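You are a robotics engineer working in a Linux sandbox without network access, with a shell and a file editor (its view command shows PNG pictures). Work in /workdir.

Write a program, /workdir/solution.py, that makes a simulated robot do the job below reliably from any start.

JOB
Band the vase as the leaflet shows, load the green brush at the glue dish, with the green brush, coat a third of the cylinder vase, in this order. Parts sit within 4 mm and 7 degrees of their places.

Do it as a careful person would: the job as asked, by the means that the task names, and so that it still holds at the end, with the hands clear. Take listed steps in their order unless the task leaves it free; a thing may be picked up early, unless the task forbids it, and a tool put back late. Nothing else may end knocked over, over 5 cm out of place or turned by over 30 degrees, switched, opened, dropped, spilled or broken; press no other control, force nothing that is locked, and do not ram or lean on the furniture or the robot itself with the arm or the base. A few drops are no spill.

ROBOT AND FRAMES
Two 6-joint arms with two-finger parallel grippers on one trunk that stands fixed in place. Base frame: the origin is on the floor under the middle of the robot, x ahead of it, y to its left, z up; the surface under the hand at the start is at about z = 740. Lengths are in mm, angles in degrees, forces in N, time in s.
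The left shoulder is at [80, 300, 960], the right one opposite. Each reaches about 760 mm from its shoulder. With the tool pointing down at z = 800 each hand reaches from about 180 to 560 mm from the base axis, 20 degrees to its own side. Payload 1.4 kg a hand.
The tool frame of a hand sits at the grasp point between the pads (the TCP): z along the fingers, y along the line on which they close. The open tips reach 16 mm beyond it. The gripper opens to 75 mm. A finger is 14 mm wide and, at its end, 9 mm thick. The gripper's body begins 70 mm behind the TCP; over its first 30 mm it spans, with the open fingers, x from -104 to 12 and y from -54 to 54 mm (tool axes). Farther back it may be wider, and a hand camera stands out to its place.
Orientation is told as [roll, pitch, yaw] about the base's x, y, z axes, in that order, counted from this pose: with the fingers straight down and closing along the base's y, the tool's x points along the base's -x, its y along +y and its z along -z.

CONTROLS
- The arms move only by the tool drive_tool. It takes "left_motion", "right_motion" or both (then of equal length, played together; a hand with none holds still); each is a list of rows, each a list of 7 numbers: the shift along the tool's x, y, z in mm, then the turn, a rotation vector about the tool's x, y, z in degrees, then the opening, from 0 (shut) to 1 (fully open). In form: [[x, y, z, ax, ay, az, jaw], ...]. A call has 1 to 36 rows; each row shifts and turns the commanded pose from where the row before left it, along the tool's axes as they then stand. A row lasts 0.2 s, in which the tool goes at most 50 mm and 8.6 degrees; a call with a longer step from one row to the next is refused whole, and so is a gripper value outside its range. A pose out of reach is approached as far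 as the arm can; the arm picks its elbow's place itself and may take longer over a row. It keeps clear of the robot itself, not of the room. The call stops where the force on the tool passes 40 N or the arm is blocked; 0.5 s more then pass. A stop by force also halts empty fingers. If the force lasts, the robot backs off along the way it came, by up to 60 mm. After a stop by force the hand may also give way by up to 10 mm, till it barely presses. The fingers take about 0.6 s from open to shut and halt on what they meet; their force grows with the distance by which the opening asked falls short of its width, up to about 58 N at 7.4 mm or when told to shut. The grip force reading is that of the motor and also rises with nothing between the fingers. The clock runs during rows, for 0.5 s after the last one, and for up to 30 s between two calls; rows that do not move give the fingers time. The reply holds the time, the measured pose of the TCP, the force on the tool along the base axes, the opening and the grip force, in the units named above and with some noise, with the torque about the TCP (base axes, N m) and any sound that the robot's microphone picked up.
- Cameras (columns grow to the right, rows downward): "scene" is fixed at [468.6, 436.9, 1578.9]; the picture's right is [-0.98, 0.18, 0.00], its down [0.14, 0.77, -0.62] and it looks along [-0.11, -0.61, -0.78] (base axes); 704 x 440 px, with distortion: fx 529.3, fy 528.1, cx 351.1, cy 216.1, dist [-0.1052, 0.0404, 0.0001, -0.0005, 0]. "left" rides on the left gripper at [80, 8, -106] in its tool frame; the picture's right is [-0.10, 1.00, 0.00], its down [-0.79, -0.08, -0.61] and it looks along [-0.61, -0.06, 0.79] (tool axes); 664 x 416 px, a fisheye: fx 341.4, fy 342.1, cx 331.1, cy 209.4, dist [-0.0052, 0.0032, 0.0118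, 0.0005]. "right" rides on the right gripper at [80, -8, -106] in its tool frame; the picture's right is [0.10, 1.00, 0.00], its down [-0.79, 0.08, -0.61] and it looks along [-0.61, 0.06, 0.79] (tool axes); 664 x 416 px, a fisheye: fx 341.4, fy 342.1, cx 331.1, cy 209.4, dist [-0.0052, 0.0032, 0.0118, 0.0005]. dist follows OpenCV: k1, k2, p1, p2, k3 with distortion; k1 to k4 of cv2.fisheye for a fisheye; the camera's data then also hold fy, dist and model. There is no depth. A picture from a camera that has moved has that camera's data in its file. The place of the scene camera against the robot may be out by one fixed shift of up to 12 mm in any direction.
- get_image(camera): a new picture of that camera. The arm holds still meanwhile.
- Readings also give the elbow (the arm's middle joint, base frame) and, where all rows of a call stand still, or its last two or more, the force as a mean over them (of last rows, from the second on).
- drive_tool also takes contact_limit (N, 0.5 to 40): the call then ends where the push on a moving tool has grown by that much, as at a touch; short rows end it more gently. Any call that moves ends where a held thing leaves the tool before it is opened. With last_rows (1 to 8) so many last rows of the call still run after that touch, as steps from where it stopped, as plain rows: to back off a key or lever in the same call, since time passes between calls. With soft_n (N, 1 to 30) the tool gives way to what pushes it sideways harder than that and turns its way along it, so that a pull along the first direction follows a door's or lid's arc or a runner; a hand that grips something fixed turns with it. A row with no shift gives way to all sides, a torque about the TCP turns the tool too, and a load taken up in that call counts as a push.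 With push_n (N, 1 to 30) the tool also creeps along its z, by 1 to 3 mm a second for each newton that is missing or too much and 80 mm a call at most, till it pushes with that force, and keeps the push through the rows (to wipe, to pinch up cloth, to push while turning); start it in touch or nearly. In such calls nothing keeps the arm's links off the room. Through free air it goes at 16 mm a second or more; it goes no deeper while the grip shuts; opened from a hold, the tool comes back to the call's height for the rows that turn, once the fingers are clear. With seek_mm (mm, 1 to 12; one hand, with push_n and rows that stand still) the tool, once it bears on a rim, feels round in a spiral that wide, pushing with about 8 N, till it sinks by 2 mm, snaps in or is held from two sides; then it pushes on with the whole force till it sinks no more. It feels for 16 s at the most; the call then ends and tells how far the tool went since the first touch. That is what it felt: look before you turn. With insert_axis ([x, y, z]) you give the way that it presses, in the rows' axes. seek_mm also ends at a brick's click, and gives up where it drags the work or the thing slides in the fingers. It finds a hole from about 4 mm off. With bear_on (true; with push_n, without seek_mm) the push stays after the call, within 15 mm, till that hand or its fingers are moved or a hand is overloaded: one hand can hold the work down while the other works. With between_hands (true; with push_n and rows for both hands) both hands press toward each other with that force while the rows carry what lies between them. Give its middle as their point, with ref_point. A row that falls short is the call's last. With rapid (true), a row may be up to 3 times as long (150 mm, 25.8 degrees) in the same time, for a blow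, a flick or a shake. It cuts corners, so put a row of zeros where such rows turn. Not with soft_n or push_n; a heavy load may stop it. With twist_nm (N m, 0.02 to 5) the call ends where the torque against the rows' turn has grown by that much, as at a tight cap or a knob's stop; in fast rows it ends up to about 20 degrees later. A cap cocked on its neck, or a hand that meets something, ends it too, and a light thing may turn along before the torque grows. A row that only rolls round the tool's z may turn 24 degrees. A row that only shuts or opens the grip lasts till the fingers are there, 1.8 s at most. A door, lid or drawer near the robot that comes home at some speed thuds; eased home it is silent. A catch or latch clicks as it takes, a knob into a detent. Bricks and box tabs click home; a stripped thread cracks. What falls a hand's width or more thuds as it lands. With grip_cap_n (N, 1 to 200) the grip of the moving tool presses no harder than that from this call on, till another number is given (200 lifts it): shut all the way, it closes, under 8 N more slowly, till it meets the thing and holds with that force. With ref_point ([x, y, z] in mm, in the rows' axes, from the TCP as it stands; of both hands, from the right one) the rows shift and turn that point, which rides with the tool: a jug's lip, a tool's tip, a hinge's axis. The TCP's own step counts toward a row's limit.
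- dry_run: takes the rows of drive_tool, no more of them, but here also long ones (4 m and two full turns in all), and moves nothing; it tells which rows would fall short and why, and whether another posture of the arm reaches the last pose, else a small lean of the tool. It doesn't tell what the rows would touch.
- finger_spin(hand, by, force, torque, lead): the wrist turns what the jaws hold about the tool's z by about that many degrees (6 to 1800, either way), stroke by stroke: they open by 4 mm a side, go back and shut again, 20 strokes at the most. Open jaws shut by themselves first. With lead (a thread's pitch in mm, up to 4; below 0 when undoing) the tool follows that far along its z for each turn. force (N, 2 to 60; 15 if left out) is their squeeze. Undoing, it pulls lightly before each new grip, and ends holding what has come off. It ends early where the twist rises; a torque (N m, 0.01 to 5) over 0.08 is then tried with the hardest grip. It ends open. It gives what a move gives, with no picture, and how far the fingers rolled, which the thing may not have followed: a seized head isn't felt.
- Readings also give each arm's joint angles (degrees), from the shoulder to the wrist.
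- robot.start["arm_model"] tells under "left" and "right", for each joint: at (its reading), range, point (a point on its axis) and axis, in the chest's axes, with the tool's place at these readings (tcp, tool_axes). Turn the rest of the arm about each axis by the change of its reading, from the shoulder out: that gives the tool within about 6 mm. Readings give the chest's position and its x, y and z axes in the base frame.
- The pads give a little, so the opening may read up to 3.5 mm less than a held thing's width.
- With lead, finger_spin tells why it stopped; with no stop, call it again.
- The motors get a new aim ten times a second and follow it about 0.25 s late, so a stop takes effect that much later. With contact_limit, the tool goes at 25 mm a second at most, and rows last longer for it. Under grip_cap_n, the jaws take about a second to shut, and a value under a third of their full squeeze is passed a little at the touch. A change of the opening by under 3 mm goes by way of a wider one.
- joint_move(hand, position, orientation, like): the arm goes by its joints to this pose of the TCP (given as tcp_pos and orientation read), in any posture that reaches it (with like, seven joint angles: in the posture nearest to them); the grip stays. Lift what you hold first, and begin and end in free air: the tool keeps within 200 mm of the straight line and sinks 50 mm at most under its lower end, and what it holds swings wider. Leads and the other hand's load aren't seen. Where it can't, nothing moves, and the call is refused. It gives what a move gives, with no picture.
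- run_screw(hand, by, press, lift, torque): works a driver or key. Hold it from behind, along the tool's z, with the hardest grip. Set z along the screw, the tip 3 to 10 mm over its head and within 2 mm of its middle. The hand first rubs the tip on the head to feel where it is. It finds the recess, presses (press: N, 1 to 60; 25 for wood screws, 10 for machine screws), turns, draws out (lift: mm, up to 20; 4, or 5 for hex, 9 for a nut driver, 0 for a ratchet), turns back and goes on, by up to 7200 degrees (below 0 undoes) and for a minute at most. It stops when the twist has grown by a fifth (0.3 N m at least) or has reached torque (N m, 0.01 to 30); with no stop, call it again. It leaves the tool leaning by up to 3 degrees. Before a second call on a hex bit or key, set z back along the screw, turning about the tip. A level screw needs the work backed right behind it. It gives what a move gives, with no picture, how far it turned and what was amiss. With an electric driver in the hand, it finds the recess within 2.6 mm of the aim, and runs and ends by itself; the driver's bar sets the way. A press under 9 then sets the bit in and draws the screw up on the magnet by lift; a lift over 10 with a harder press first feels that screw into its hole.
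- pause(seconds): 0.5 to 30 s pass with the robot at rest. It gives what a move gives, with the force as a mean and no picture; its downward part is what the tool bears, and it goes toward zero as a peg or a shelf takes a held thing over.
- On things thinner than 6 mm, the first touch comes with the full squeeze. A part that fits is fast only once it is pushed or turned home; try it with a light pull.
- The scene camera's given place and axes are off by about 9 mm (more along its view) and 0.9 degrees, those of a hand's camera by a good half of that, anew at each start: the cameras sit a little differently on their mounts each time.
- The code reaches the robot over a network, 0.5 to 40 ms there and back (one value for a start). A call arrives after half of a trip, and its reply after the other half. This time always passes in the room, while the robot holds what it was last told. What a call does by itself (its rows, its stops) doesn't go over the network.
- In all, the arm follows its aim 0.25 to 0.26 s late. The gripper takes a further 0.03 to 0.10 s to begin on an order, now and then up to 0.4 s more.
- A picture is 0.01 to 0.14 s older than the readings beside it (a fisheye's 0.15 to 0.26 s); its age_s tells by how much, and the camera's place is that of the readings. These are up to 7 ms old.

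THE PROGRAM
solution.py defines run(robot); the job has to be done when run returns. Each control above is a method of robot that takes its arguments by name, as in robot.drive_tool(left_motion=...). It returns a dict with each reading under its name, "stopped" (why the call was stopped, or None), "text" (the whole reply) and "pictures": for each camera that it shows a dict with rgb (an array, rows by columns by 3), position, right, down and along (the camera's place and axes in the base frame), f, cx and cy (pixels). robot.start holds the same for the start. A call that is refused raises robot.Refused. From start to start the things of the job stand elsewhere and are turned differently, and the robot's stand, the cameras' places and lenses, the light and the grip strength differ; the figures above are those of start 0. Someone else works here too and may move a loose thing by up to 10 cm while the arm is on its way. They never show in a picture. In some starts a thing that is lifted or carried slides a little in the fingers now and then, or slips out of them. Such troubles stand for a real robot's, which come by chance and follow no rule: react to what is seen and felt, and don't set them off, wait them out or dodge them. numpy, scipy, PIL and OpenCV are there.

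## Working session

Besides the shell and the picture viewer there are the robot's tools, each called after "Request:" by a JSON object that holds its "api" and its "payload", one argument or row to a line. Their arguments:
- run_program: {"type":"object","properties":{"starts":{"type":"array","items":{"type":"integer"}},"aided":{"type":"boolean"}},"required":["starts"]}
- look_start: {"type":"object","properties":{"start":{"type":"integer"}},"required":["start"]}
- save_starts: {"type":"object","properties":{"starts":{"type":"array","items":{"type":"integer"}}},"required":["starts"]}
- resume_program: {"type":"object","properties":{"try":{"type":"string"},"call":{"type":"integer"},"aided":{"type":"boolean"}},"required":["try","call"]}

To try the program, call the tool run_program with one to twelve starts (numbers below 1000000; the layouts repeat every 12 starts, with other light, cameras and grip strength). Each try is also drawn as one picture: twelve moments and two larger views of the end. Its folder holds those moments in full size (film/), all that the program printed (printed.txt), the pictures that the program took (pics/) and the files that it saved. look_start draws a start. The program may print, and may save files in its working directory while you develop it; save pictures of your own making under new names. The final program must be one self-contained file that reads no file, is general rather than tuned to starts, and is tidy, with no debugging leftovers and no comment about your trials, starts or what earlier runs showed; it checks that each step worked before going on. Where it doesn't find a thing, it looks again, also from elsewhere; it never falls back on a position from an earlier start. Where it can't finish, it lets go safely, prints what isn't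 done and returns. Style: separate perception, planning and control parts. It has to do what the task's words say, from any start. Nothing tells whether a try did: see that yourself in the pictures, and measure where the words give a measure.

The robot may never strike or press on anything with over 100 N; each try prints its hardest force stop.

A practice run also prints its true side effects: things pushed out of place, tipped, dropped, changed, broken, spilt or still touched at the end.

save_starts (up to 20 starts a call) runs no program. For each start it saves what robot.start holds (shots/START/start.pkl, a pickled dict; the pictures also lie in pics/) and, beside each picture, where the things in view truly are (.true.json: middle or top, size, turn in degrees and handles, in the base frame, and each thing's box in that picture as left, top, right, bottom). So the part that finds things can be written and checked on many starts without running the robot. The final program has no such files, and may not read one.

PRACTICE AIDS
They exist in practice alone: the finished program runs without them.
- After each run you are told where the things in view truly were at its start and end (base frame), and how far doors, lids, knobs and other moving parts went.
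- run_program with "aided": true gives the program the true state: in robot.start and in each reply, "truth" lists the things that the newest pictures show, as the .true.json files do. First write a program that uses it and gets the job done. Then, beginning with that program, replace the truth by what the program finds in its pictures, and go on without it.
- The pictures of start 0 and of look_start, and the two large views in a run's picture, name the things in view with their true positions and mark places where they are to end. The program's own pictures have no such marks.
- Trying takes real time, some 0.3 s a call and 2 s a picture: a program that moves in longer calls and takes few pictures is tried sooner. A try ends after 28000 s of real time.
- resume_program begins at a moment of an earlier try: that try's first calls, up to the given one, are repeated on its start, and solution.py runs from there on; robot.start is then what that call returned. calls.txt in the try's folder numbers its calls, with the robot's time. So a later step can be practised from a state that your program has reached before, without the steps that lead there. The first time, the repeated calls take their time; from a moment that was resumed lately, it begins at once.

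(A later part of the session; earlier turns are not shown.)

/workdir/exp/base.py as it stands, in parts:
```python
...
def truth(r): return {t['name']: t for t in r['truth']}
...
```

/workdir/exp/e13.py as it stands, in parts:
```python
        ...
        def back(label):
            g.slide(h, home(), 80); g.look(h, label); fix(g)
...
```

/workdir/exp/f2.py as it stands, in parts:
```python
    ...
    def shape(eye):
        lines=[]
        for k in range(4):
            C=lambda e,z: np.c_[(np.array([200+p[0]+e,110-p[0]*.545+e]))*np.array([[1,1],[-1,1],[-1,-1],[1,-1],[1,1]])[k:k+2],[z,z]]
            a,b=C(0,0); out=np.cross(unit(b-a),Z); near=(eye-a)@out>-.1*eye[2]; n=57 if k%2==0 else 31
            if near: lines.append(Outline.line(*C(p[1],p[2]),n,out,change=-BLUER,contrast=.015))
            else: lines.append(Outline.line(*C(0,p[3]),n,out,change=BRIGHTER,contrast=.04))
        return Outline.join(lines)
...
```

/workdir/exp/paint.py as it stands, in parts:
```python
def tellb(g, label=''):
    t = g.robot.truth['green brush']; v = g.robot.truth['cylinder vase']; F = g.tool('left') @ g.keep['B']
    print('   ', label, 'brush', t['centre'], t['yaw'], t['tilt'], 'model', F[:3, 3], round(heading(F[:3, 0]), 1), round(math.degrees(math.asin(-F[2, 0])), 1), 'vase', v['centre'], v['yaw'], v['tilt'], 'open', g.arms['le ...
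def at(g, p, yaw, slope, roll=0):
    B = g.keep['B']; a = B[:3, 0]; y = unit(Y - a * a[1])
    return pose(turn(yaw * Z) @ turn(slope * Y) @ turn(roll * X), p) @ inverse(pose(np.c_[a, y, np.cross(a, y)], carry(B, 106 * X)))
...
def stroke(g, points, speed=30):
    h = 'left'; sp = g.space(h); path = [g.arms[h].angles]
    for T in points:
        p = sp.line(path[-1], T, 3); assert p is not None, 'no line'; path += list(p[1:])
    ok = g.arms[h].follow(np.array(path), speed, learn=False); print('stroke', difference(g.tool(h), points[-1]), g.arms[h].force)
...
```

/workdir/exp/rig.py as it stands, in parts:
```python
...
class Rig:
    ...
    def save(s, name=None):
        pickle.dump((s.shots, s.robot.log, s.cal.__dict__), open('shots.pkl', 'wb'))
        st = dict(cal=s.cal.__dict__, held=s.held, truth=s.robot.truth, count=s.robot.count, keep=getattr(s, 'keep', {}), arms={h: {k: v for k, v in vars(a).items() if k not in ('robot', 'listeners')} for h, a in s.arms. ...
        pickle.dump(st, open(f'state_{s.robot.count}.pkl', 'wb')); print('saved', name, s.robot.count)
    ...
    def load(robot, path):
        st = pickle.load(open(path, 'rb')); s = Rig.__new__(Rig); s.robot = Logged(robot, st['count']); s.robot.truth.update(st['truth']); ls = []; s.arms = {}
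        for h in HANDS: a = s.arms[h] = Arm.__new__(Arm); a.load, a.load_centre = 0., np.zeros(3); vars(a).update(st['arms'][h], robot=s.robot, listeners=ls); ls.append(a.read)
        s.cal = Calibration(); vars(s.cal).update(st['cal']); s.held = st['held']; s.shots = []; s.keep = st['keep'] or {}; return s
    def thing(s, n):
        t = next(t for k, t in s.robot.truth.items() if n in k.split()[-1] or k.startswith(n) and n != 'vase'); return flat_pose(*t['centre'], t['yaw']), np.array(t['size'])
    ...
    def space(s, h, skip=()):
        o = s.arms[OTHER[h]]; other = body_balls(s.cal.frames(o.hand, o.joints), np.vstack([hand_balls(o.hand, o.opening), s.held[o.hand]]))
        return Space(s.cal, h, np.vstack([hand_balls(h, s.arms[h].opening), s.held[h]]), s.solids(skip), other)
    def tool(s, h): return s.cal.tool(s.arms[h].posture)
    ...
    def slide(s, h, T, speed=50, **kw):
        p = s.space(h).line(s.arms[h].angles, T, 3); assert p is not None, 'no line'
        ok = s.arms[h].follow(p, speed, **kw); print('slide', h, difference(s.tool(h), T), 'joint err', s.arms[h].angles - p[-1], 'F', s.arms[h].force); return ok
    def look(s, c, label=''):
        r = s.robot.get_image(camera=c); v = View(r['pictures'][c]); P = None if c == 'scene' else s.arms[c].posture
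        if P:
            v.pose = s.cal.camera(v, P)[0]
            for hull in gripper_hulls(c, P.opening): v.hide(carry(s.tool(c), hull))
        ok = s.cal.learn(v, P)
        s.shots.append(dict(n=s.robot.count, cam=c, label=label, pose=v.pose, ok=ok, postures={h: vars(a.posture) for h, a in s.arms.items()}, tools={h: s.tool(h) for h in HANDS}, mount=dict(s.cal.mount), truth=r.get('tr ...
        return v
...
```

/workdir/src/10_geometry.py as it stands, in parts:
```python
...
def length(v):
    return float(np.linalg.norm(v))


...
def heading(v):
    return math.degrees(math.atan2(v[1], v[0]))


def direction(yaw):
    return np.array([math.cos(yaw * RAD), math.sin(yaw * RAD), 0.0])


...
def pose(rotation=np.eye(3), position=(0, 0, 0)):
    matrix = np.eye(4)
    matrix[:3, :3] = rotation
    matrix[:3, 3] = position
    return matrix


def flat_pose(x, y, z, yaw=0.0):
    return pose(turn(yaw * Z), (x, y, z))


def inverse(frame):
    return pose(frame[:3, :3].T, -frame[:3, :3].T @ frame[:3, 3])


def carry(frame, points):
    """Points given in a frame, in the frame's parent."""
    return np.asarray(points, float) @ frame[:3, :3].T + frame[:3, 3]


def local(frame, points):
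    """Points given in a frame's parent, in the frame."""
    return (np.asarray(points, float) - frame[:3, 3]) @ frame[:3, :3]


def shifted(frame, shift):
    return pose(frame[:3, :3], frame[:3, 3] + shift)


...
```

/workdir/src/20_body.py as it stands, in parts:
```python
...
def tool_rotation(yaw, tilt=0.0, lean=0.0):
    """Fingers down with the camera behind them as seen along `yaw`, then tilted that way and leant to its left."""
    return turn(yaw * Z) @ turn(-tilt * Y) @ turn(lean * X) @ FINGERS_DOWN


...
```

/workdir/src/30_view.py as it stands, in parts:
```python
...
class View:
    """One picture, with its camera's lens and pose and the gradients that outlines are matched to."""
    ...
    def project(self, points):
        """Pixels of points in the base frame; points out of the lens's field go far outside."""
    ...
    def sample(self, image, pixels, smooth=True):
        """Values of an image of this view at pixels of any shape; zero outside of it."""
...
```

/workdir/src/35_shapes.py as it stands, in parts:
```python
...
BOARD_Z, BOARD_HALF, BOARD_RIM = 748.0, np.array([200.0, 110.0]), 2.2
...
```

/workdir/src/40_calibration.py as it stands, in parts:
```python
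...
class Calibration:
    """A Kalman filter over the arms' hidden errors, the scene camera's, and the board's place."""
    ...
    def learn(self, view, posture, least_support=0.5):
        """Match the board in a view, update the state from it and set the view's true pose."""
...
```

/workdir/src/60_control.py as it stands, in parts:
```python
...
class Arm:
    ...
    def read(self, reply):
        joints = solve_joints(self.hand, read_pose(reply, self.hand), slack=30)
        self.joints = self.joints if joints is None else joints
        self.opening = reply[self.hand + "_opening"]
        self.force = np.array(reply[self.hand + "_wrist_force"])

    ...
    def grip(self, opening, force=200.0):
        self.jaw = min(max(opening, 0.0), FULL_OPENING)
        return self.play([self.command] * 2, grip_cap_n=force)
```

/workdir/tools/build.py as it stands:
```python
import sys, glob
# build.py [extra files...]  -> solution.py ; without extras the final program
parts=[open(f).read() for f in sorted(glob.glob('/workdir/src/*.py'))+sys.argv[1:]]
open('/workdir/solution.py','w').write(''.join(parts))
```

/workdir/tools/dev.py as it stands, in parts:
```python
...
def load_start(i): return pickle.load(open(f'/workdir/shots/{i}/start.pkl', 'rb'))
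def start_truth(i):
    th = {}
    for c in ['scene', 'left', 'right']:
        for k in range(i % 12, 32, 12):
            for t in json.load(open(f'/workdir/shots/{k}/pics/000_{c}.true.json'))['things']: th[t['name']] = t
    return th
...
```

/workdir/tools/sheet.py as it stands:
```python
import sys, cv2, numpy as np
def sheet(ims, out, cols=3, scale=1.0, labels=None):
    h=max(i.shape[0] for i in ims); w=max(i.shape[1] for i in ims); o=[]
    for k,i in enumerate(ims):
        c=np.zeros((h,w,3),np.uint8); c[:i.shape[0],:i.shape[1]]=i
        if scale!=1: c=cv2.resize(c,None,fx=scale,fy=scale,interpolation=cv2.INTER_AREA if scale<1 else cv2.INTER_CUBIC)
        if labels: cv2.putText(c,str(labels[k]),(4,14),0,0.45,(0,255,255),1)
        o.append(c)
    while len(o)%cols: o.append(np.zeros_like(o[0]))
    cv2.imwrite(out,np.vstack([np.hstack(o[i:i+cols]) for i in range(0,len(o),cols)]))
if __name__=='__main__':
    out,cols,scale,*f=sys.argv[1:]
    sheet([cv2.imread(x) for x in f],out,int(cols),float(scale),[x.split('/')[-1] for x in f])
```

View /workdir/viz/a.png

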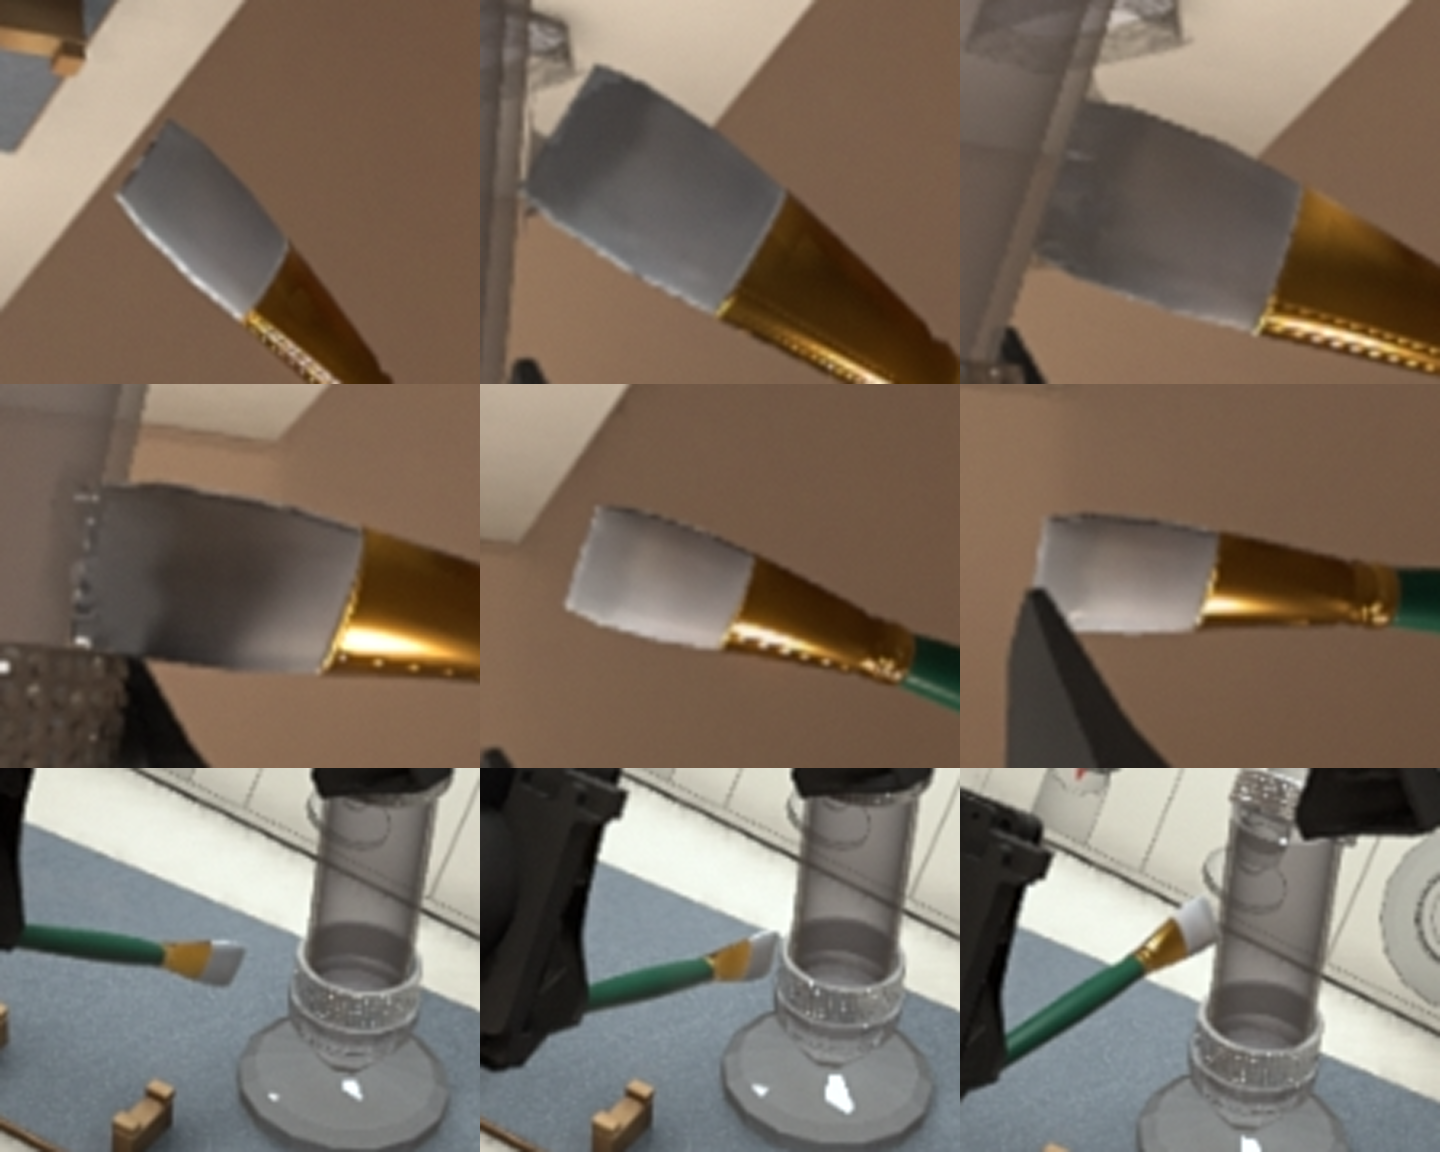

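```bash
cd /workdir
cat > exp/e14.py <<'E'
def fix(g):
    t = g.robot.truth['green brush']; F = g.tool('left') @ g.keep['B']; e = np.array(t['centre']) - F[:3, 3]
    if length(e) < 12: g.keep['B'] = inverse(g.tool('left')) @ shifted(F, e)
def run(robot):
    g = Rig.load(robot, '/workdir/runs/018_start9/state_190.pkl'); h = 'left'; r = 'right'
    try:
        fix(g); V, _ = g.thing('vase'); c = V[:3, 3] * [1, 1, 0]; yaw = heading(c - [60, 300, 0]); u = direction(yaw); w = direction(yaw + 90); sp = g.space(h, ['brush'])
        T0 = g.tool(r); g.slide(r, shifted(T0, 35 * Z), 25); g.slide(r, shifted(T0, [0, -130, 35]), 100); g.slide(r, shifted(T0, [0, -130, -140]), 100); g.arms[r].grip(75)
        g.slide(r, shifted(T0, [-20, -110, 20]), 120)
        p = lambda d, z, s=0, slope=40: at(g, c + d * u + s * w + z * Z, yaw, slope)
        stroke(g, [p(-60, 975), p(5, 965)], 80); stroke(g, [p(12, 945), p(22, 932)], 20); g.look(r, 'inside'); tellb(g); stroke(g, [p(0, 965)], 30)
        stroke(g, [p(0, 965, 23), p(0, 948, 23), p(-15, 948, 17), p(-15, 965, 17)], 20); g.look(r, 'rim'); tellb(g)
        stroke(g, [p(-80, 965), p(-100, 900, 0, 25)], 100)
        V, _ = g.thing('vase'); c = V[:3, 3] * [1, 1, 0]; ry = heading(c - [60, -300, 0])
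        G = pose(tool_rotation(ry - 20, 55), c + 925 * Z); g.slide(r, G @ pose(position=-60 * Z), 100); g.slide(r, G, 40); g.arms[r].grip(0, 200); print(g.arms[r].opening)
        g.slide(r, shifted(G, 55 * Z), 30)
        for turn_by in (0, 55):
            G = pose(tool_rotation(ry - 20 + turn_by, 55), c + 980 * Z); g.slide(r, G, 60); g.look(h, 'held'); fix(g); tellb(g)
            V, _ = g.thing('vase'); c2 = V[:3, 3] * [1, 1, 0]; z0 = V[2, 3] - 72; q = lambda d, s, z: at(g, c2 + d * u + s * w + z * Z, yaw - s * 0.4, 20)
            stroke(g, [q(-50, 0, z0 + 5), q(-18, 0, z0 + 5), q(-18, 0, z0 + 75), q(-50, 0, z0 + 75)], 40)
            stroke(g, [q(-50, 50, z0 + 10), q(18, 45, z0 + 10), q(18, 8, z0 + 10), q(18, 8, z0 + 80), q(18, 45, z0 + 80), q(-50, 50, z0 + 70), q(-90, 0, z0 + 50)], 50); g.look(h, 'stroked'); tellb(g)
        g.look(r, 'end'); g.look('scene')
    finally:
        g.save('end')
E
python tools/build.py exp/rig.py exp/paint.py exp/e14.py && python tools/fake.py 9 runs/018_start9/state_190.pkl 2>&1 | grep -v brush | tail -40
```

```text
slide right [-0.1   0.07  5.04  0.2  -0.66 -0.05] joint err [ 0.06 -0.67 -0.11  0.09  0.13  0.02] F [ 0.1 -0.4  0.8]
slide right [ 0.26 -0.77 -0.53 -0.06 -0.03  0.22] joint err [-0.2   0.16 -0.05  0.04 -0.28 -0.37] F [ 0.1 -0.4  0.8]
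slide right [-2.04  0.65 -1.72 -0.05  0.09 -0.17] joint err [ 0.18  0.14  0.54 -0.7   0.3   0.22] F [ 0.1 -0.4  0.8]
slide right [ 0.05  0.46  3.16 -0.04 -0.24 -0.17] joint err [ 0.18 -0.41 -0.28  0.35  0.3   0.22] F [ 0.1 -0.4  0.8]
stroke [-0.15 -1.42  4.36 -0.2  -0.39  0.04] [-0.5  0.2  0. ]
stroke [ 0.33 -1.99  1.66 -0.18 -0.37  0.04] [-0.5  0.2  0. ]
look 198 right inside False
stroke [-0.51  0.    8.8  -0.63 -0.79 -0.37] [-0.5  0.2  0. ]
stroke [ 0.45 -0.87  4.62 -0.22 -0.43 -0.37] [-0.5  0.2  0. ]
look 201 right rim False
stroke [ 0.61 -1.52  4.42 -0.65 -0.43 -0.12] [-0.5  0.2  0. ]
slide right [-0.27  0.42 -3.22 -0.26  0.31 -0.08] joint err [ 0.09  0.42 -0.13  0.17  0.14  0.1 ] F [ 0.1 -0.4  0.8]
slide right [ 2.39 -0.24 -0.68  0.13 -0.24  0.24] joint err [-0.22  0.26 -0.06 -0.58 -0.34 -0.33] F [ 0.1 -0.4  0.8]
0.0
slide right [-1.66  0.1   7.38  0.33 -0.45 -0.15] joint err [ 0.15 -0.81 -0.03  0.36  0.23  0.21] F [ 0.1 -0.4  0.8]
slide right [ 1.65  0.23 -3.89 -0.08  0.09  0.11] joint err [-0.11  0.5   0.   -0.45 -0.16 -0.16] F [ 0.1 -0.4  0.8]
look 208 left held False
stroke [ 0.25 -0.68  2.94 -0.03 -0.37 -0.3 ] [-0.5  0.2  0. ]
stroke [ 1.19 -2.02  4.35 -0.52 -0.58  0.07] [-0.5  0.2  0. ]
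look 212 left stroked False
slide right [ 0.   -0.82 -2.69 -0.12  0.3   0.1 ] joint err [-0.11  0.26 -0.01  0.17 -0.16 -0.16] F [ 0.1 -0.4  0.8]
look 214 left held False
stroke [ 0.25 -0.68  2.94 -0.03 -0.37 -0.3 ] [-0.5  0.2  0. ]
stroke [ 1.19 -2.02  4.35 -0.52 -0.58  0.07] [-0.5  0.2  0. ]
look 218 left stroked False
look 219 right end False
look 220 scene  False
saved end 220
time 87.20000000000063 calls 22 pics 8
```

Request:
{"api": "resume_program", "payload": {
  "try": "018_start9",
  "call": 190,
  "aided": true
}}

```text
start 9: the program ran to its end; ended at 404 s after 30 calls; force stops 0; side effects: dressed vase is still touched; dressed brush is still touched; picture: runs/020_start9/film.png
truly, at the start (base frame, mm): glass pedestal middle [512.0, -98.0, 780.0], turned 177.0 degrees; cylinder vase middle [573.0, 2.0, 820.0], turned -138.0 degrees; wide rhinestone band middle [317.0, -116.0, 758.0], turned -41.0 degrees; lipped rhinestone band middle [392.0, -202.0, 756.0], turned -46.0 degrees; green brush middle [449.0, 5.0, 771.0], turned -138.0 degrees; glue dish middle [734.0, 169.0, 753.0], turned -82.0 degrees; vase project board middle [493.0, -62.0, 756.0], turned -138.0 degrees; vase leaflet middle [688.0, -264.0, 873.0], turned -145.0 degrees
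truly, at the end (base frame, mm): glass pedestal middle [440.0, -128.0, 780.0], turned 179.0 degrees; cylinder vase middle [438.0, -136.0, 919.0], turned -89.0 degrees; wide rhinestone band middle [430.0, -134.0, 822.0], turned -51.0 degrees; lipped rhinestone band middle [438.0, -253.0, 756.0], turned -76.0 degrees; green brush middle [313.0, 9.0, 936.0], turned -49.0 degrees; glue dish middle [737.0, 168.0, 753.0], turned -82.0 degrees; vase project board middle [494.0, -62.0, 756.0], turned -138.0 degrees; vase leaflet middle [688.0, -264.0, 873.0], turned -145.0 degrees
   0.08 -0.11] F [0.  0.  0.3]
slide right [ 0.15  0.01  0.37 -0.26  0.17 -0.07] joint err [ 0.15  0.06 -0.31  0.42  0.34 -0.06] F [-0.8 -0.7 -0.4]
slide right [-3.31  0.39 -1.43  0.03  0.38  0.07] joint err [ 0.01 -0.15  0.5   0.05 -0.05 -0.04] F [-0.4 -0.3 -0.4]
slide right [ 1.91  0.9   0.88 -0.05 -0.42  0.23] joint err [ 0.13  0.23 -0.15 -0.45 -0.05 -0.11] F [ 0.   0.3 -1.3]
stroke [-1.29  1.61  2.55 -0.19 -0.35  0.27] [-2.   0.1 -0.9]
stroke [-0.84  0.76  3.89 -0.31 -0.44 -0.04] [0.4 0.5 0.3]
look 198 right inside True
     brush [402.0, -83.0, 1004.0] -49.0 86 model [ 401.06  -82.34 1004.5 ] -48.2 39.5 vase [443.0, -130.0, 871.0] -143.0 3 open 7.0
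stroke [-0.57  0.68  2.34 -0.37 -0.47  0.05] [-0.5  0.7 -0.3]
stroke [-1.35  1.57  2.36 -0.23 -0.35  0.37] [-2.   1.4 -2. ]
look 201 right rim True
     brush [390.0, -43.0, 1035.0] -49.0 86 model [ 388.82  -42.28 1035.87] -47.8 39.6 vase [441.0, -128.0, 870.0] -143.0 0 open 7.0
stroke [-1.21  0.34 -0.11 -0.02  0.29 -0.01] [-0.1 -0.8  0.3]
slide right [-0.22  0.47  0.67  0.19  0.25  0.55] joint err [-0.23 -0.16 -0.13  0.25 -0.79 -0.29] F [-0.8  0.1 -0.2]
slide right [-0.01 -0.73 -0.56 -0.    0.07 -0.1 ] joint err [-0.1   0.02  0.07 -0.01 -0.02  0.03] F [-0.6 -0.7 -0.2]
49.6
slide right [ -5.48  -3.78 -11.99  -1.22   2.26  -0.06] joint err [-0.1   0.65  0.57  1.39 -0.13  0.08] F [-0.3  0.8 -2.2]
slide right [-2.92 -1.98 -5.85 -0.5   1.16  0.04] joint err [-0.12  0.22  0.33  0.72 -0.24  0.05] F [ 0.1  0.2 -2.9]
look 208 left held True
     brush [309.0, 20.0, 943.0] -49.0 85 model [309.  20. 943.] -48.4 25.2 vase [437.0, -130.0, 919.0] -143.0 1 open 6.7
stroke [-0.63 -0.52  1.84 -0.25 -0.28 -0.13] [-0.3 -0.8 -1.1]
stroke [-0.88 -1.51  2.08 -0.15 -0.25 -0.54] [ 1.3 -0.6  0.1]
look 212 left stroked True
     brush [308.0, 10.0, 935.0] -50.0 85 model [309.5    9.49 935.6 ] -48.8 19.7 vase [436.0, -134.0, 920.0] -144.0 2 open 6.7
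slide right [ 0.27 -3.04 -5.07 -0.79  0.82 -1.25] joint err [-0.    0.29  0.26  0.09  1.29  0.59] F [-0.8  0.3 -2. ]
look 214 left held True
     brush [308.0, 10.0, 934.0] -50.0 85 model [308.  10. 934.] -48.7 19.7 vase [439.0, -132.0, 920.0] -90.0 1 open 6.7
stroke [-0.31 -0.09  1.4  -0.05 -0.36 -0.07] [ 0.3  0.  -0.6]
stroke [-0.87 -0.34  1.27 -0.15 -0.38 -0.17] [1.3 0.3 0.4]
look 218 left stroked False
     brush [313.0, 9.0, 936.0] -49.0 86 model [311.93   8.93 935.94] -48.4 19.6 vase [438.0, -136.0, 919.0] -89.0 2 open 7.0
look 219 right end True
look 220 scene  True
saved end 220
```

```bash
cd /workdir && python tools/sheet.py viz/a.png 3 0.85 $(ls runs/020_start9/pics/*.png | tail -8)
```

```text
(no output)
```

View /workdir/viz/a.png

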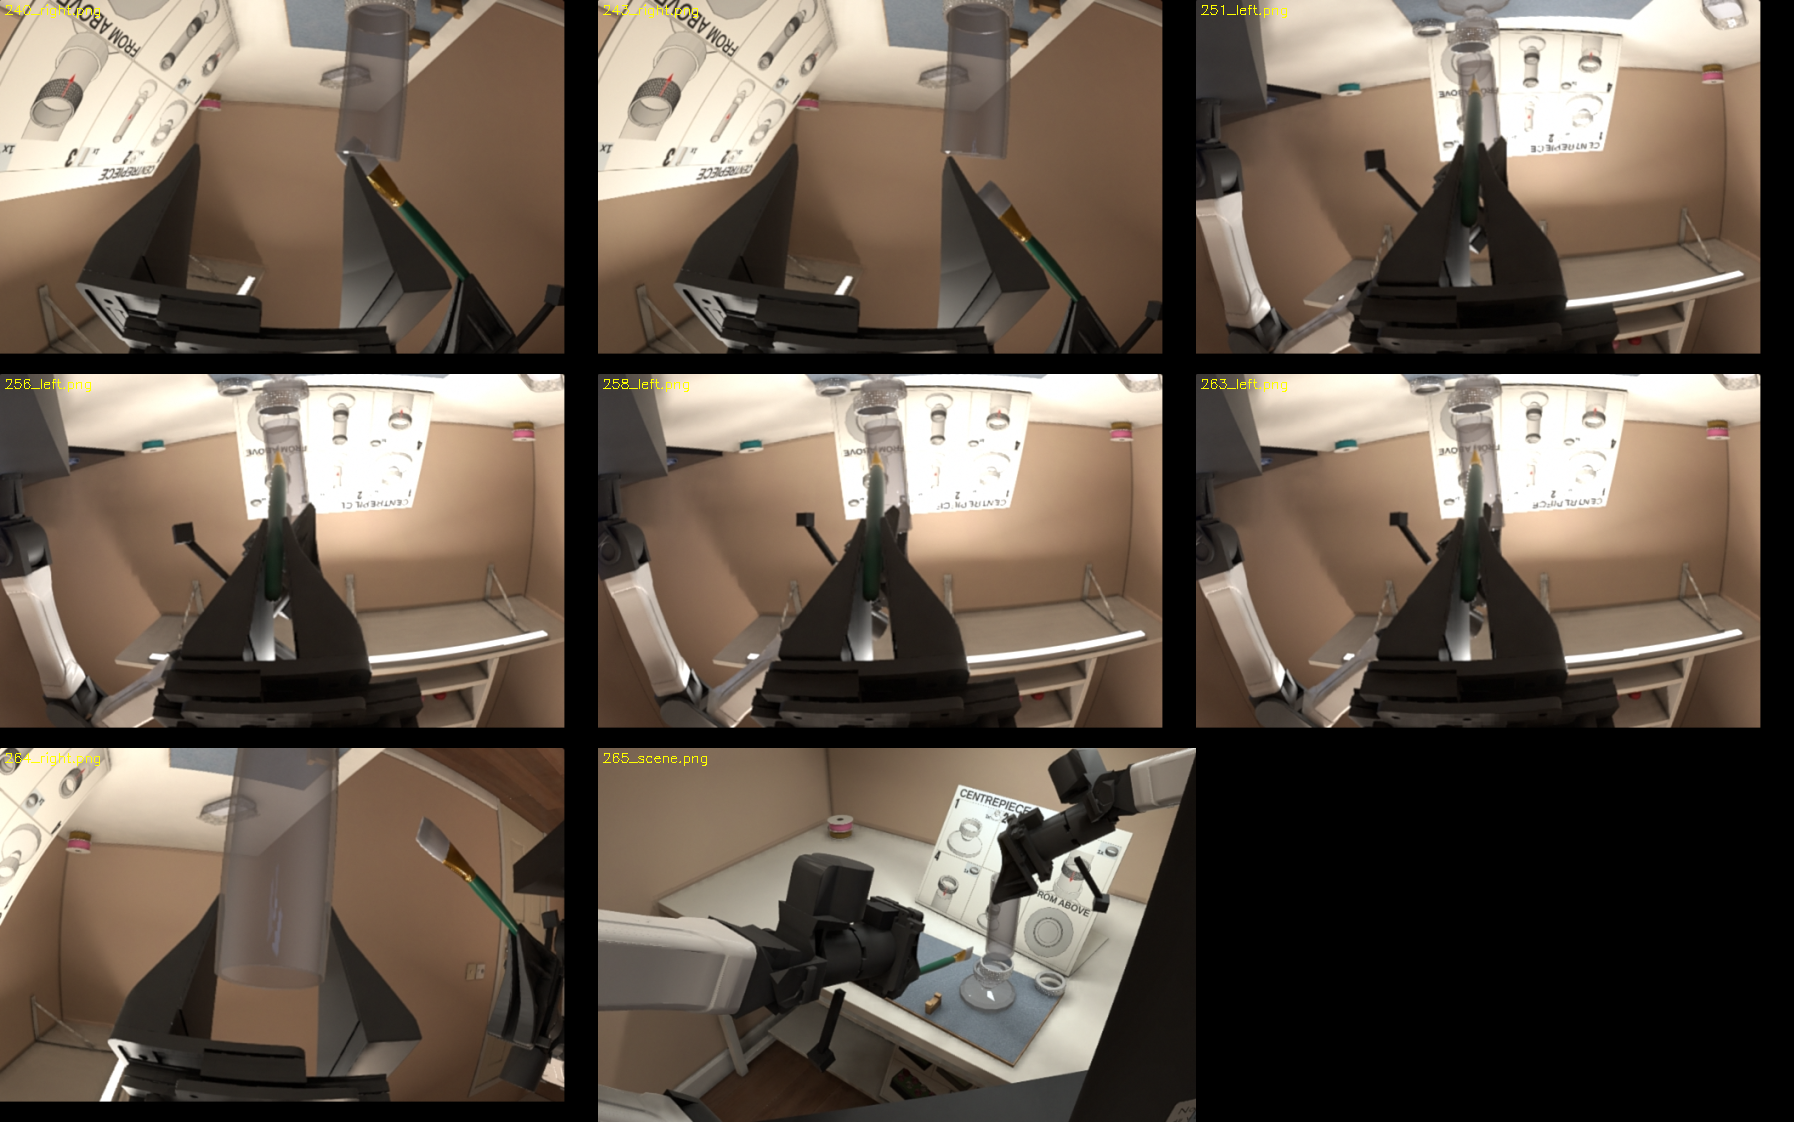

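```bash
cd /workdir
python tools/sheet.py viz/a.png 3 0.9 $(for i in 0 1 2 3 4 5 6 7 8 9 10 11; do echo shots/$i/pics/000_scene.png; done)
```

```text
(no output)
```

View /workdir/viz/a.png

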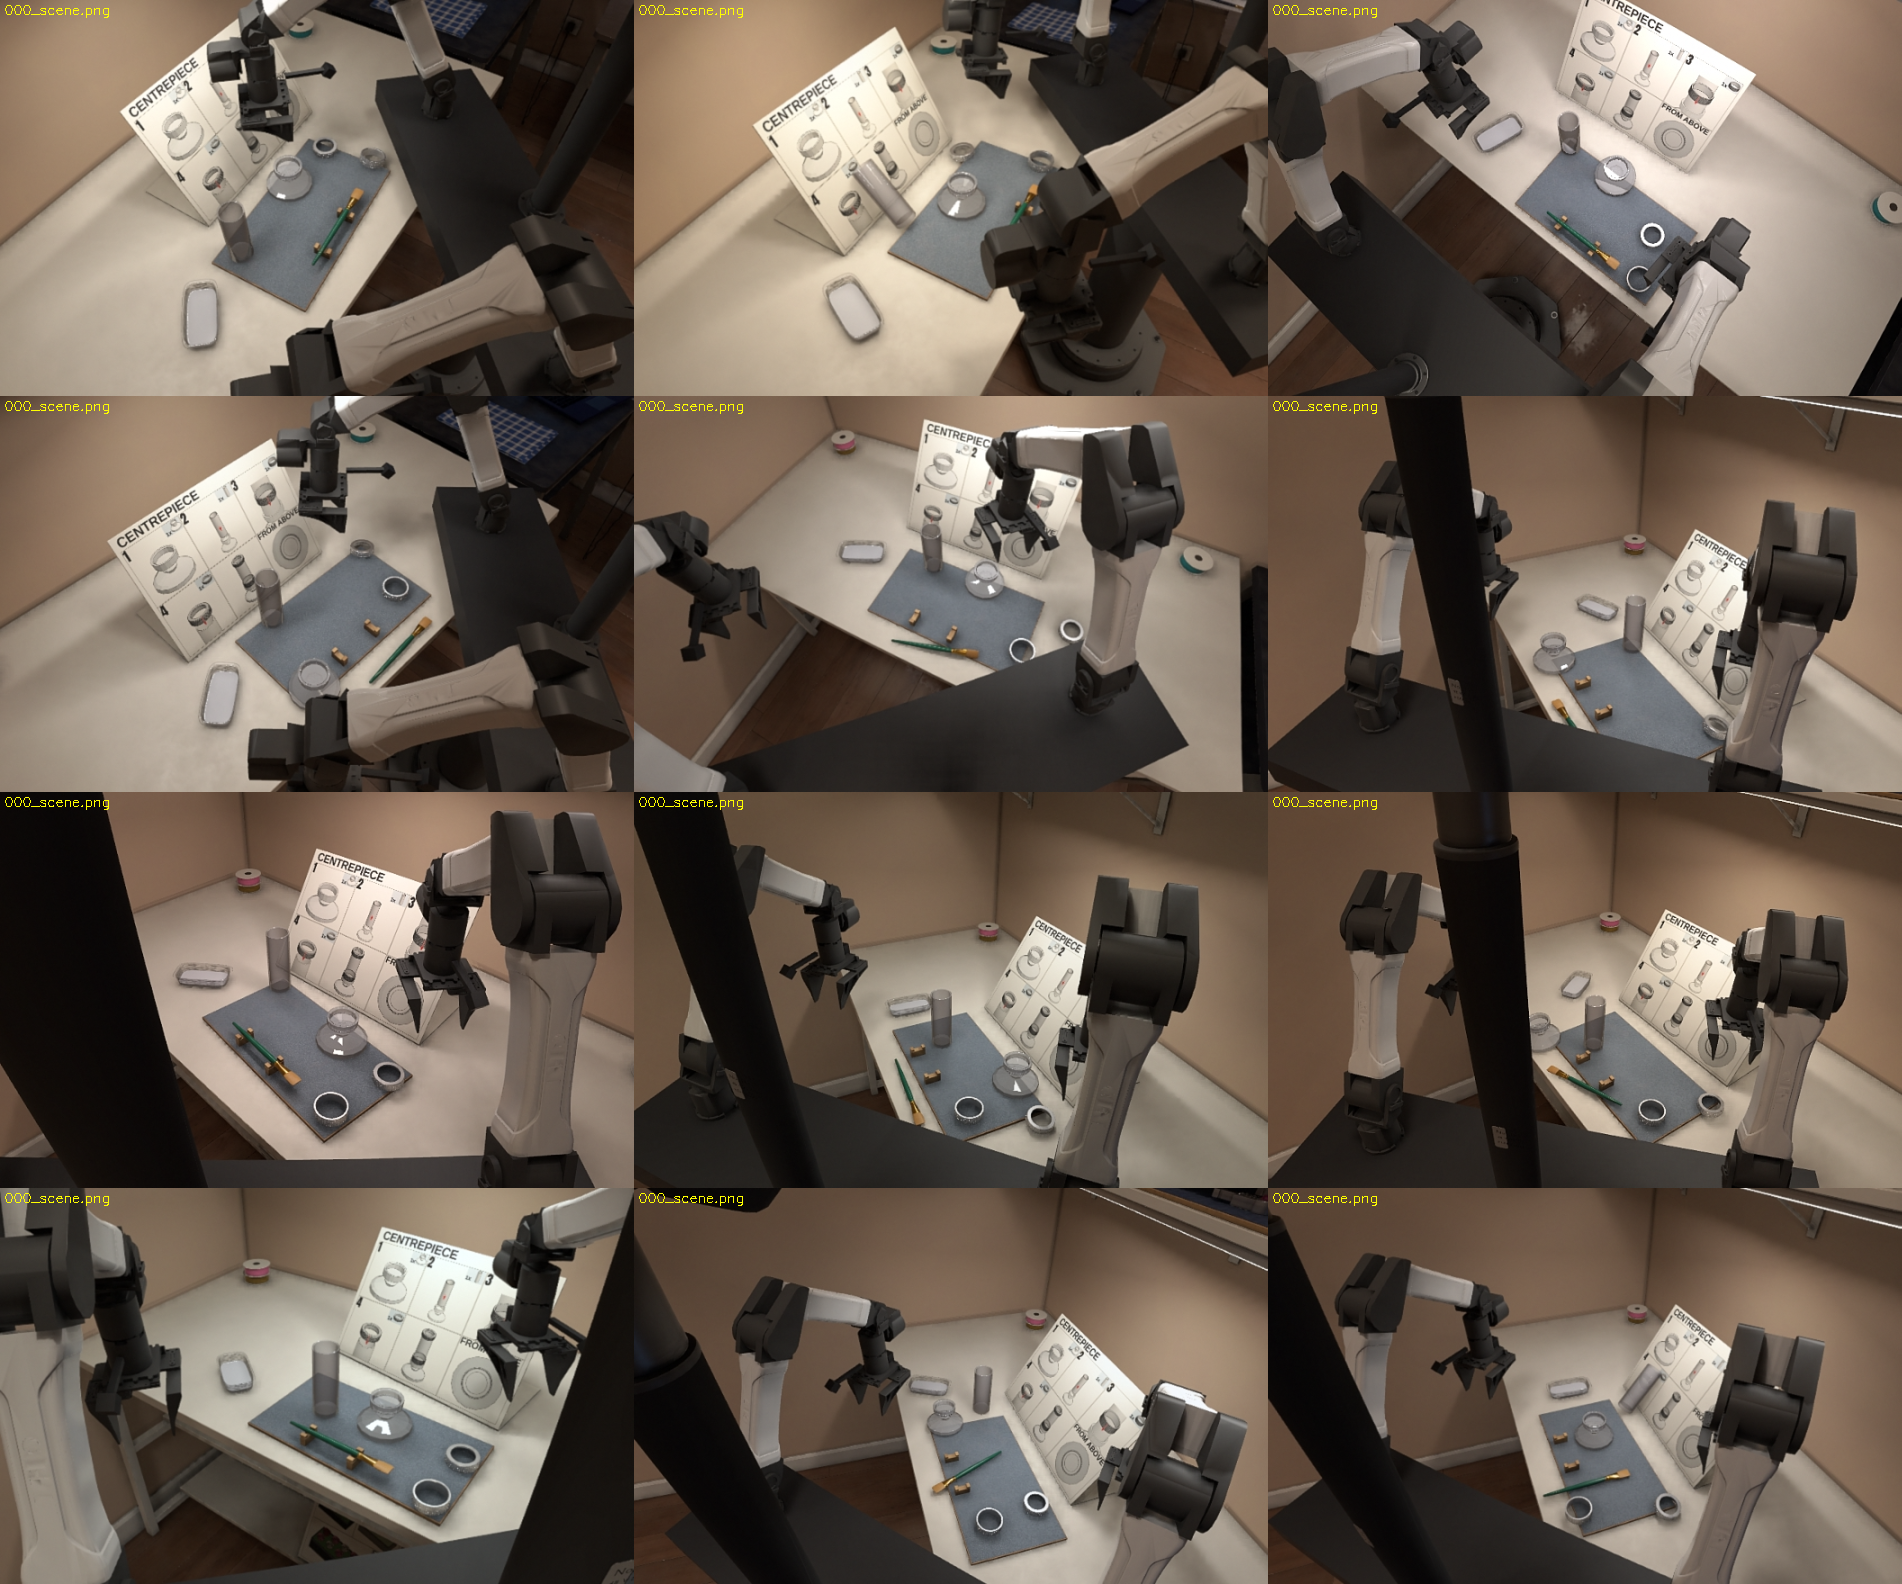

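```bash
cd /workdir && cat > src/36_search.py <<'E'


# ======================================================================================
# Perception: searching for things
# ======================================================================================

AREA_LOW, AREA_HIGH = np.array([100.0, -560.0]), np.array([900.0, 560.0])


def level_grid(low, high, spacing, z):
    """Points on a level, by rows of y and columns of x."""
    xs, ys = np.meshgrid(np.arange(low[0], high[0], spacing), np.arange(low[1], high[1], spacing))
    return np.stack([xs, ys, np.full(xs.shape, z)], axis=-1)


def find_board(views):
    """The board's pose, with its y away from the robot, and the share of it that shows as felt."""
    spacing = 4.0
    grid = level_grid(AREA_LOW, AREA_HIGH, spacing, BOARD_Z)
    evidence = np.zeros(grid.shape[:2], np.float32)
    for view in views:
        pixels = view.project(grid)
        light, blue, green = np.moveaxis(view.sample(view.colour, pixels), -1, 0)
        felt = (blue > 0.16 * light) & (light > 0.22) & (light < 0.85) & (np.abs(green) < 0.1 * light)
        evidence += (felt - 0.6 * (light > 0.7) * ~felt) * view.sample(view.free, pixels, smooth=False)
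    offsets = level_grid((-232, -232), (233, 233), spacing, 0)
    best, board = -np.inf, None
    for yaw in np.arange(-180, 0, 1.5):
        inside = np.clip((BOARD_HALF - np.abs(local(flat_pose(0, 0, 0, yaw), offsets)[..., :2])).min(-1) / spacing, 0, 1)
        scores = cv2.filter2D(np.clip(evidence, -1, 1), -1, (inside / inside.sum()).astype(np.float32), borderType=cv2.BORDER_CONSTANT)
        if scores.max() > best:
            best, board = scores.max(), flat_pose(*grid.reshape(-1, 3)[scores.argmax()], yaw)
    return board, float(best)
E
cat > /tmp/t1.py <<'E'
exec(open('/workdir/tools/dev.py').read())
for i in range(32):
    s=load_start(i); th=start_truth(i); v=View(s['pictures']['scene']); t=time.time(); b,sc=find_board([v]); B=th['vase project board']
    px=v.project(carry(flat_pose(*B['centre'][:2],748,B['yaw']),level_grid((-180,-90),(180,90),10,0))); c=np.median(v.sample(v.colour,px).reshape(-1,3),0)
    cal=Calibration(); cal.state[54:]=b[0,3],b[1,3],heading(b[:3,0]); ok=cal.learn(v,None)
    print(i,round(sc,2),b[:2,3]-B['centre'][:2],round(heading(b[:3,0])-B['yaw'],1),c,round(time.time()-t,2),ok,cal.state[54:]-(B['centre'][:2]+[B['yaw']]))
E
python /tmp/t1.py
```

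```text
0 0.66 [-5. -6.] 1.0 [ 0.63  0.13 -0.01] 0.97 True [ 3.28 -8.19  0.46]
1 0.54 [ -6. -23.] 0.0 [ 0.68  0.13 -0.01] 0.95 True [ -5.04 -18.74  -0.45]
2 0.66 [-4.  0.] -1.0 [ 0.66  0.14 -0.01] 0.81 True [ 4.56 -1.47 -0.34]
3 0.77 [ -6. -12.] 1.5 [ 0.67  0.14 -0.01] 0.94 True [ 0.72 -8.33  0.62]
4 0.82 [5. 4.] 1.5 [ 0.76  0.2  -0.02] 1.1 True [2.2  1.77 1.15]
5 0.46 [-11.  -3.] -1.5 [0.83 0.23 0.  ] 0.9 True [-7.01 -5.3  -0.44]
6 0.65 [-6.  7.] 0.0 [ 0.69  0.15 -0.01] 0.88 True [-2.81  3.63  0.28]
7 0.17 [-13.  10.] 1.5 [0.84 0.21 0.01] 0.81 True [-10.96   7.06   0.61]
8 0.38 [19. 13.] 0.0 [ 0.81  0.22 -0.01] 0.86 True [14.63  3.32  0.43]
9 0.53 [ 11. -10.] 1.5 [ 0.62  0.12 -0.01] 0.79 True [ 5.96 -7.78  1.14]
10 0.6 [-17.  -6.] 1.5 [ 0.8   0.23 -0.  ] 0.81 True [-12.81  -5.5    0.82]
11 0.32 [-1. 18.] 1.5 [ 0.84  0.23 -0.  ] 0.93 True [ 2.41 16.18  0.79]
12 0.7 [  7. -10.] 1.0 [ 0.64  0.14 -0.01] 0.92 True [  7.52 -10.03   0.49]
13 0.65 [10.  9.] 0.0 [ 0.65  0.14 -0.01] 0.92 True [12.05  8.07  0.07]
14 0.68 [16. -8.] 0.5 [ 0.65  0.13 -0.01] 0.83 True [21.22 -2.43  0.26]
15 0.77 [-10. -20.] 0.0 [ 0.7   0.15 -0.01] 0.79 True [-6.44 -7.31 -0.48]
16 0.69 [ 9. 16.] 0.0 [ 0.67  0.15 -0.01] 0.8 True [ 3.82 -0.49  0.13]
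17 0.9 [ 5. 25.] 0.0 [ 0.79  0.27 -0.02] 0.8 True [13.87 16.57  1.29]
18 0.64 [-14. -13.] -1.5 [ 0.67  0.14 -0.01] 0.8 True [-10.81  -8.93  -0.28]
19 0.75 [7. 2.] -1.5 [ 0.71  0.17 -0.01] 0.83 True [ 1.13 -8.3  -0.73]
20 0.85 [3. 1.] 0.0 [ 0.71  0.19 -0.  ] 0.92 True [ 12.7  -13.25   0.25]
21 0.52 [3. 2.] 1.5 [ 0.61  0.12 -0.01] 0.91 True [3.82 2.03 0.65]
22 0.54 [  3. -10.] 0.0 [ 0.71  0.15 -0.  ] 0.97 True [  6.28 -12.83  -0.  ]
23 0.5 [43. 14.] 0.0 [ 0.79  0.21 -0.01] 0.99 True [24.37  5.11 -0.11]
24 0.67 [-5. 10.] -0.5 [ 0.63  0.13 -0.01] 0.97 True [2.59 5.42 0.07]
25 0.66 [-18.   1.] 0.0 [ 0.66  0.14 -0.01] 1.09 True [-9.4  -0.54 -0.54]
26 0.71 [ 16. -16.] 0.5 [ 0.75  0.2  -0.  ] 0.86 True [ 9.41  2.37 -0.24]
27 0.74 [  2. -12.] 0.0 [ 0.68  0.15 -0.02] 0.81 True [  0.79 -13.14  -0.62]
28 0.78 [ 25. -12.] 0.0 [ 0.68  0.15 -0.02] 0.87 True [ 28.59 -13.21   0.18]
29 0.65 [ 49. -19.] -1.5 [ 0.82  0.23 -0.01] 0.86 True [ 37.69 -20.7   -1.08]
30 0.67 [-10. -33.] 0.0 [ 0.66  0.14 -0.01] 1.01 True [ -3.48 -23.48  -0.3 ]
31 0.25 [-1. 10.] 0.0 [0.81 0.21 0.  ] 0.92 True [ 7.14  6.52 -0.16]
```

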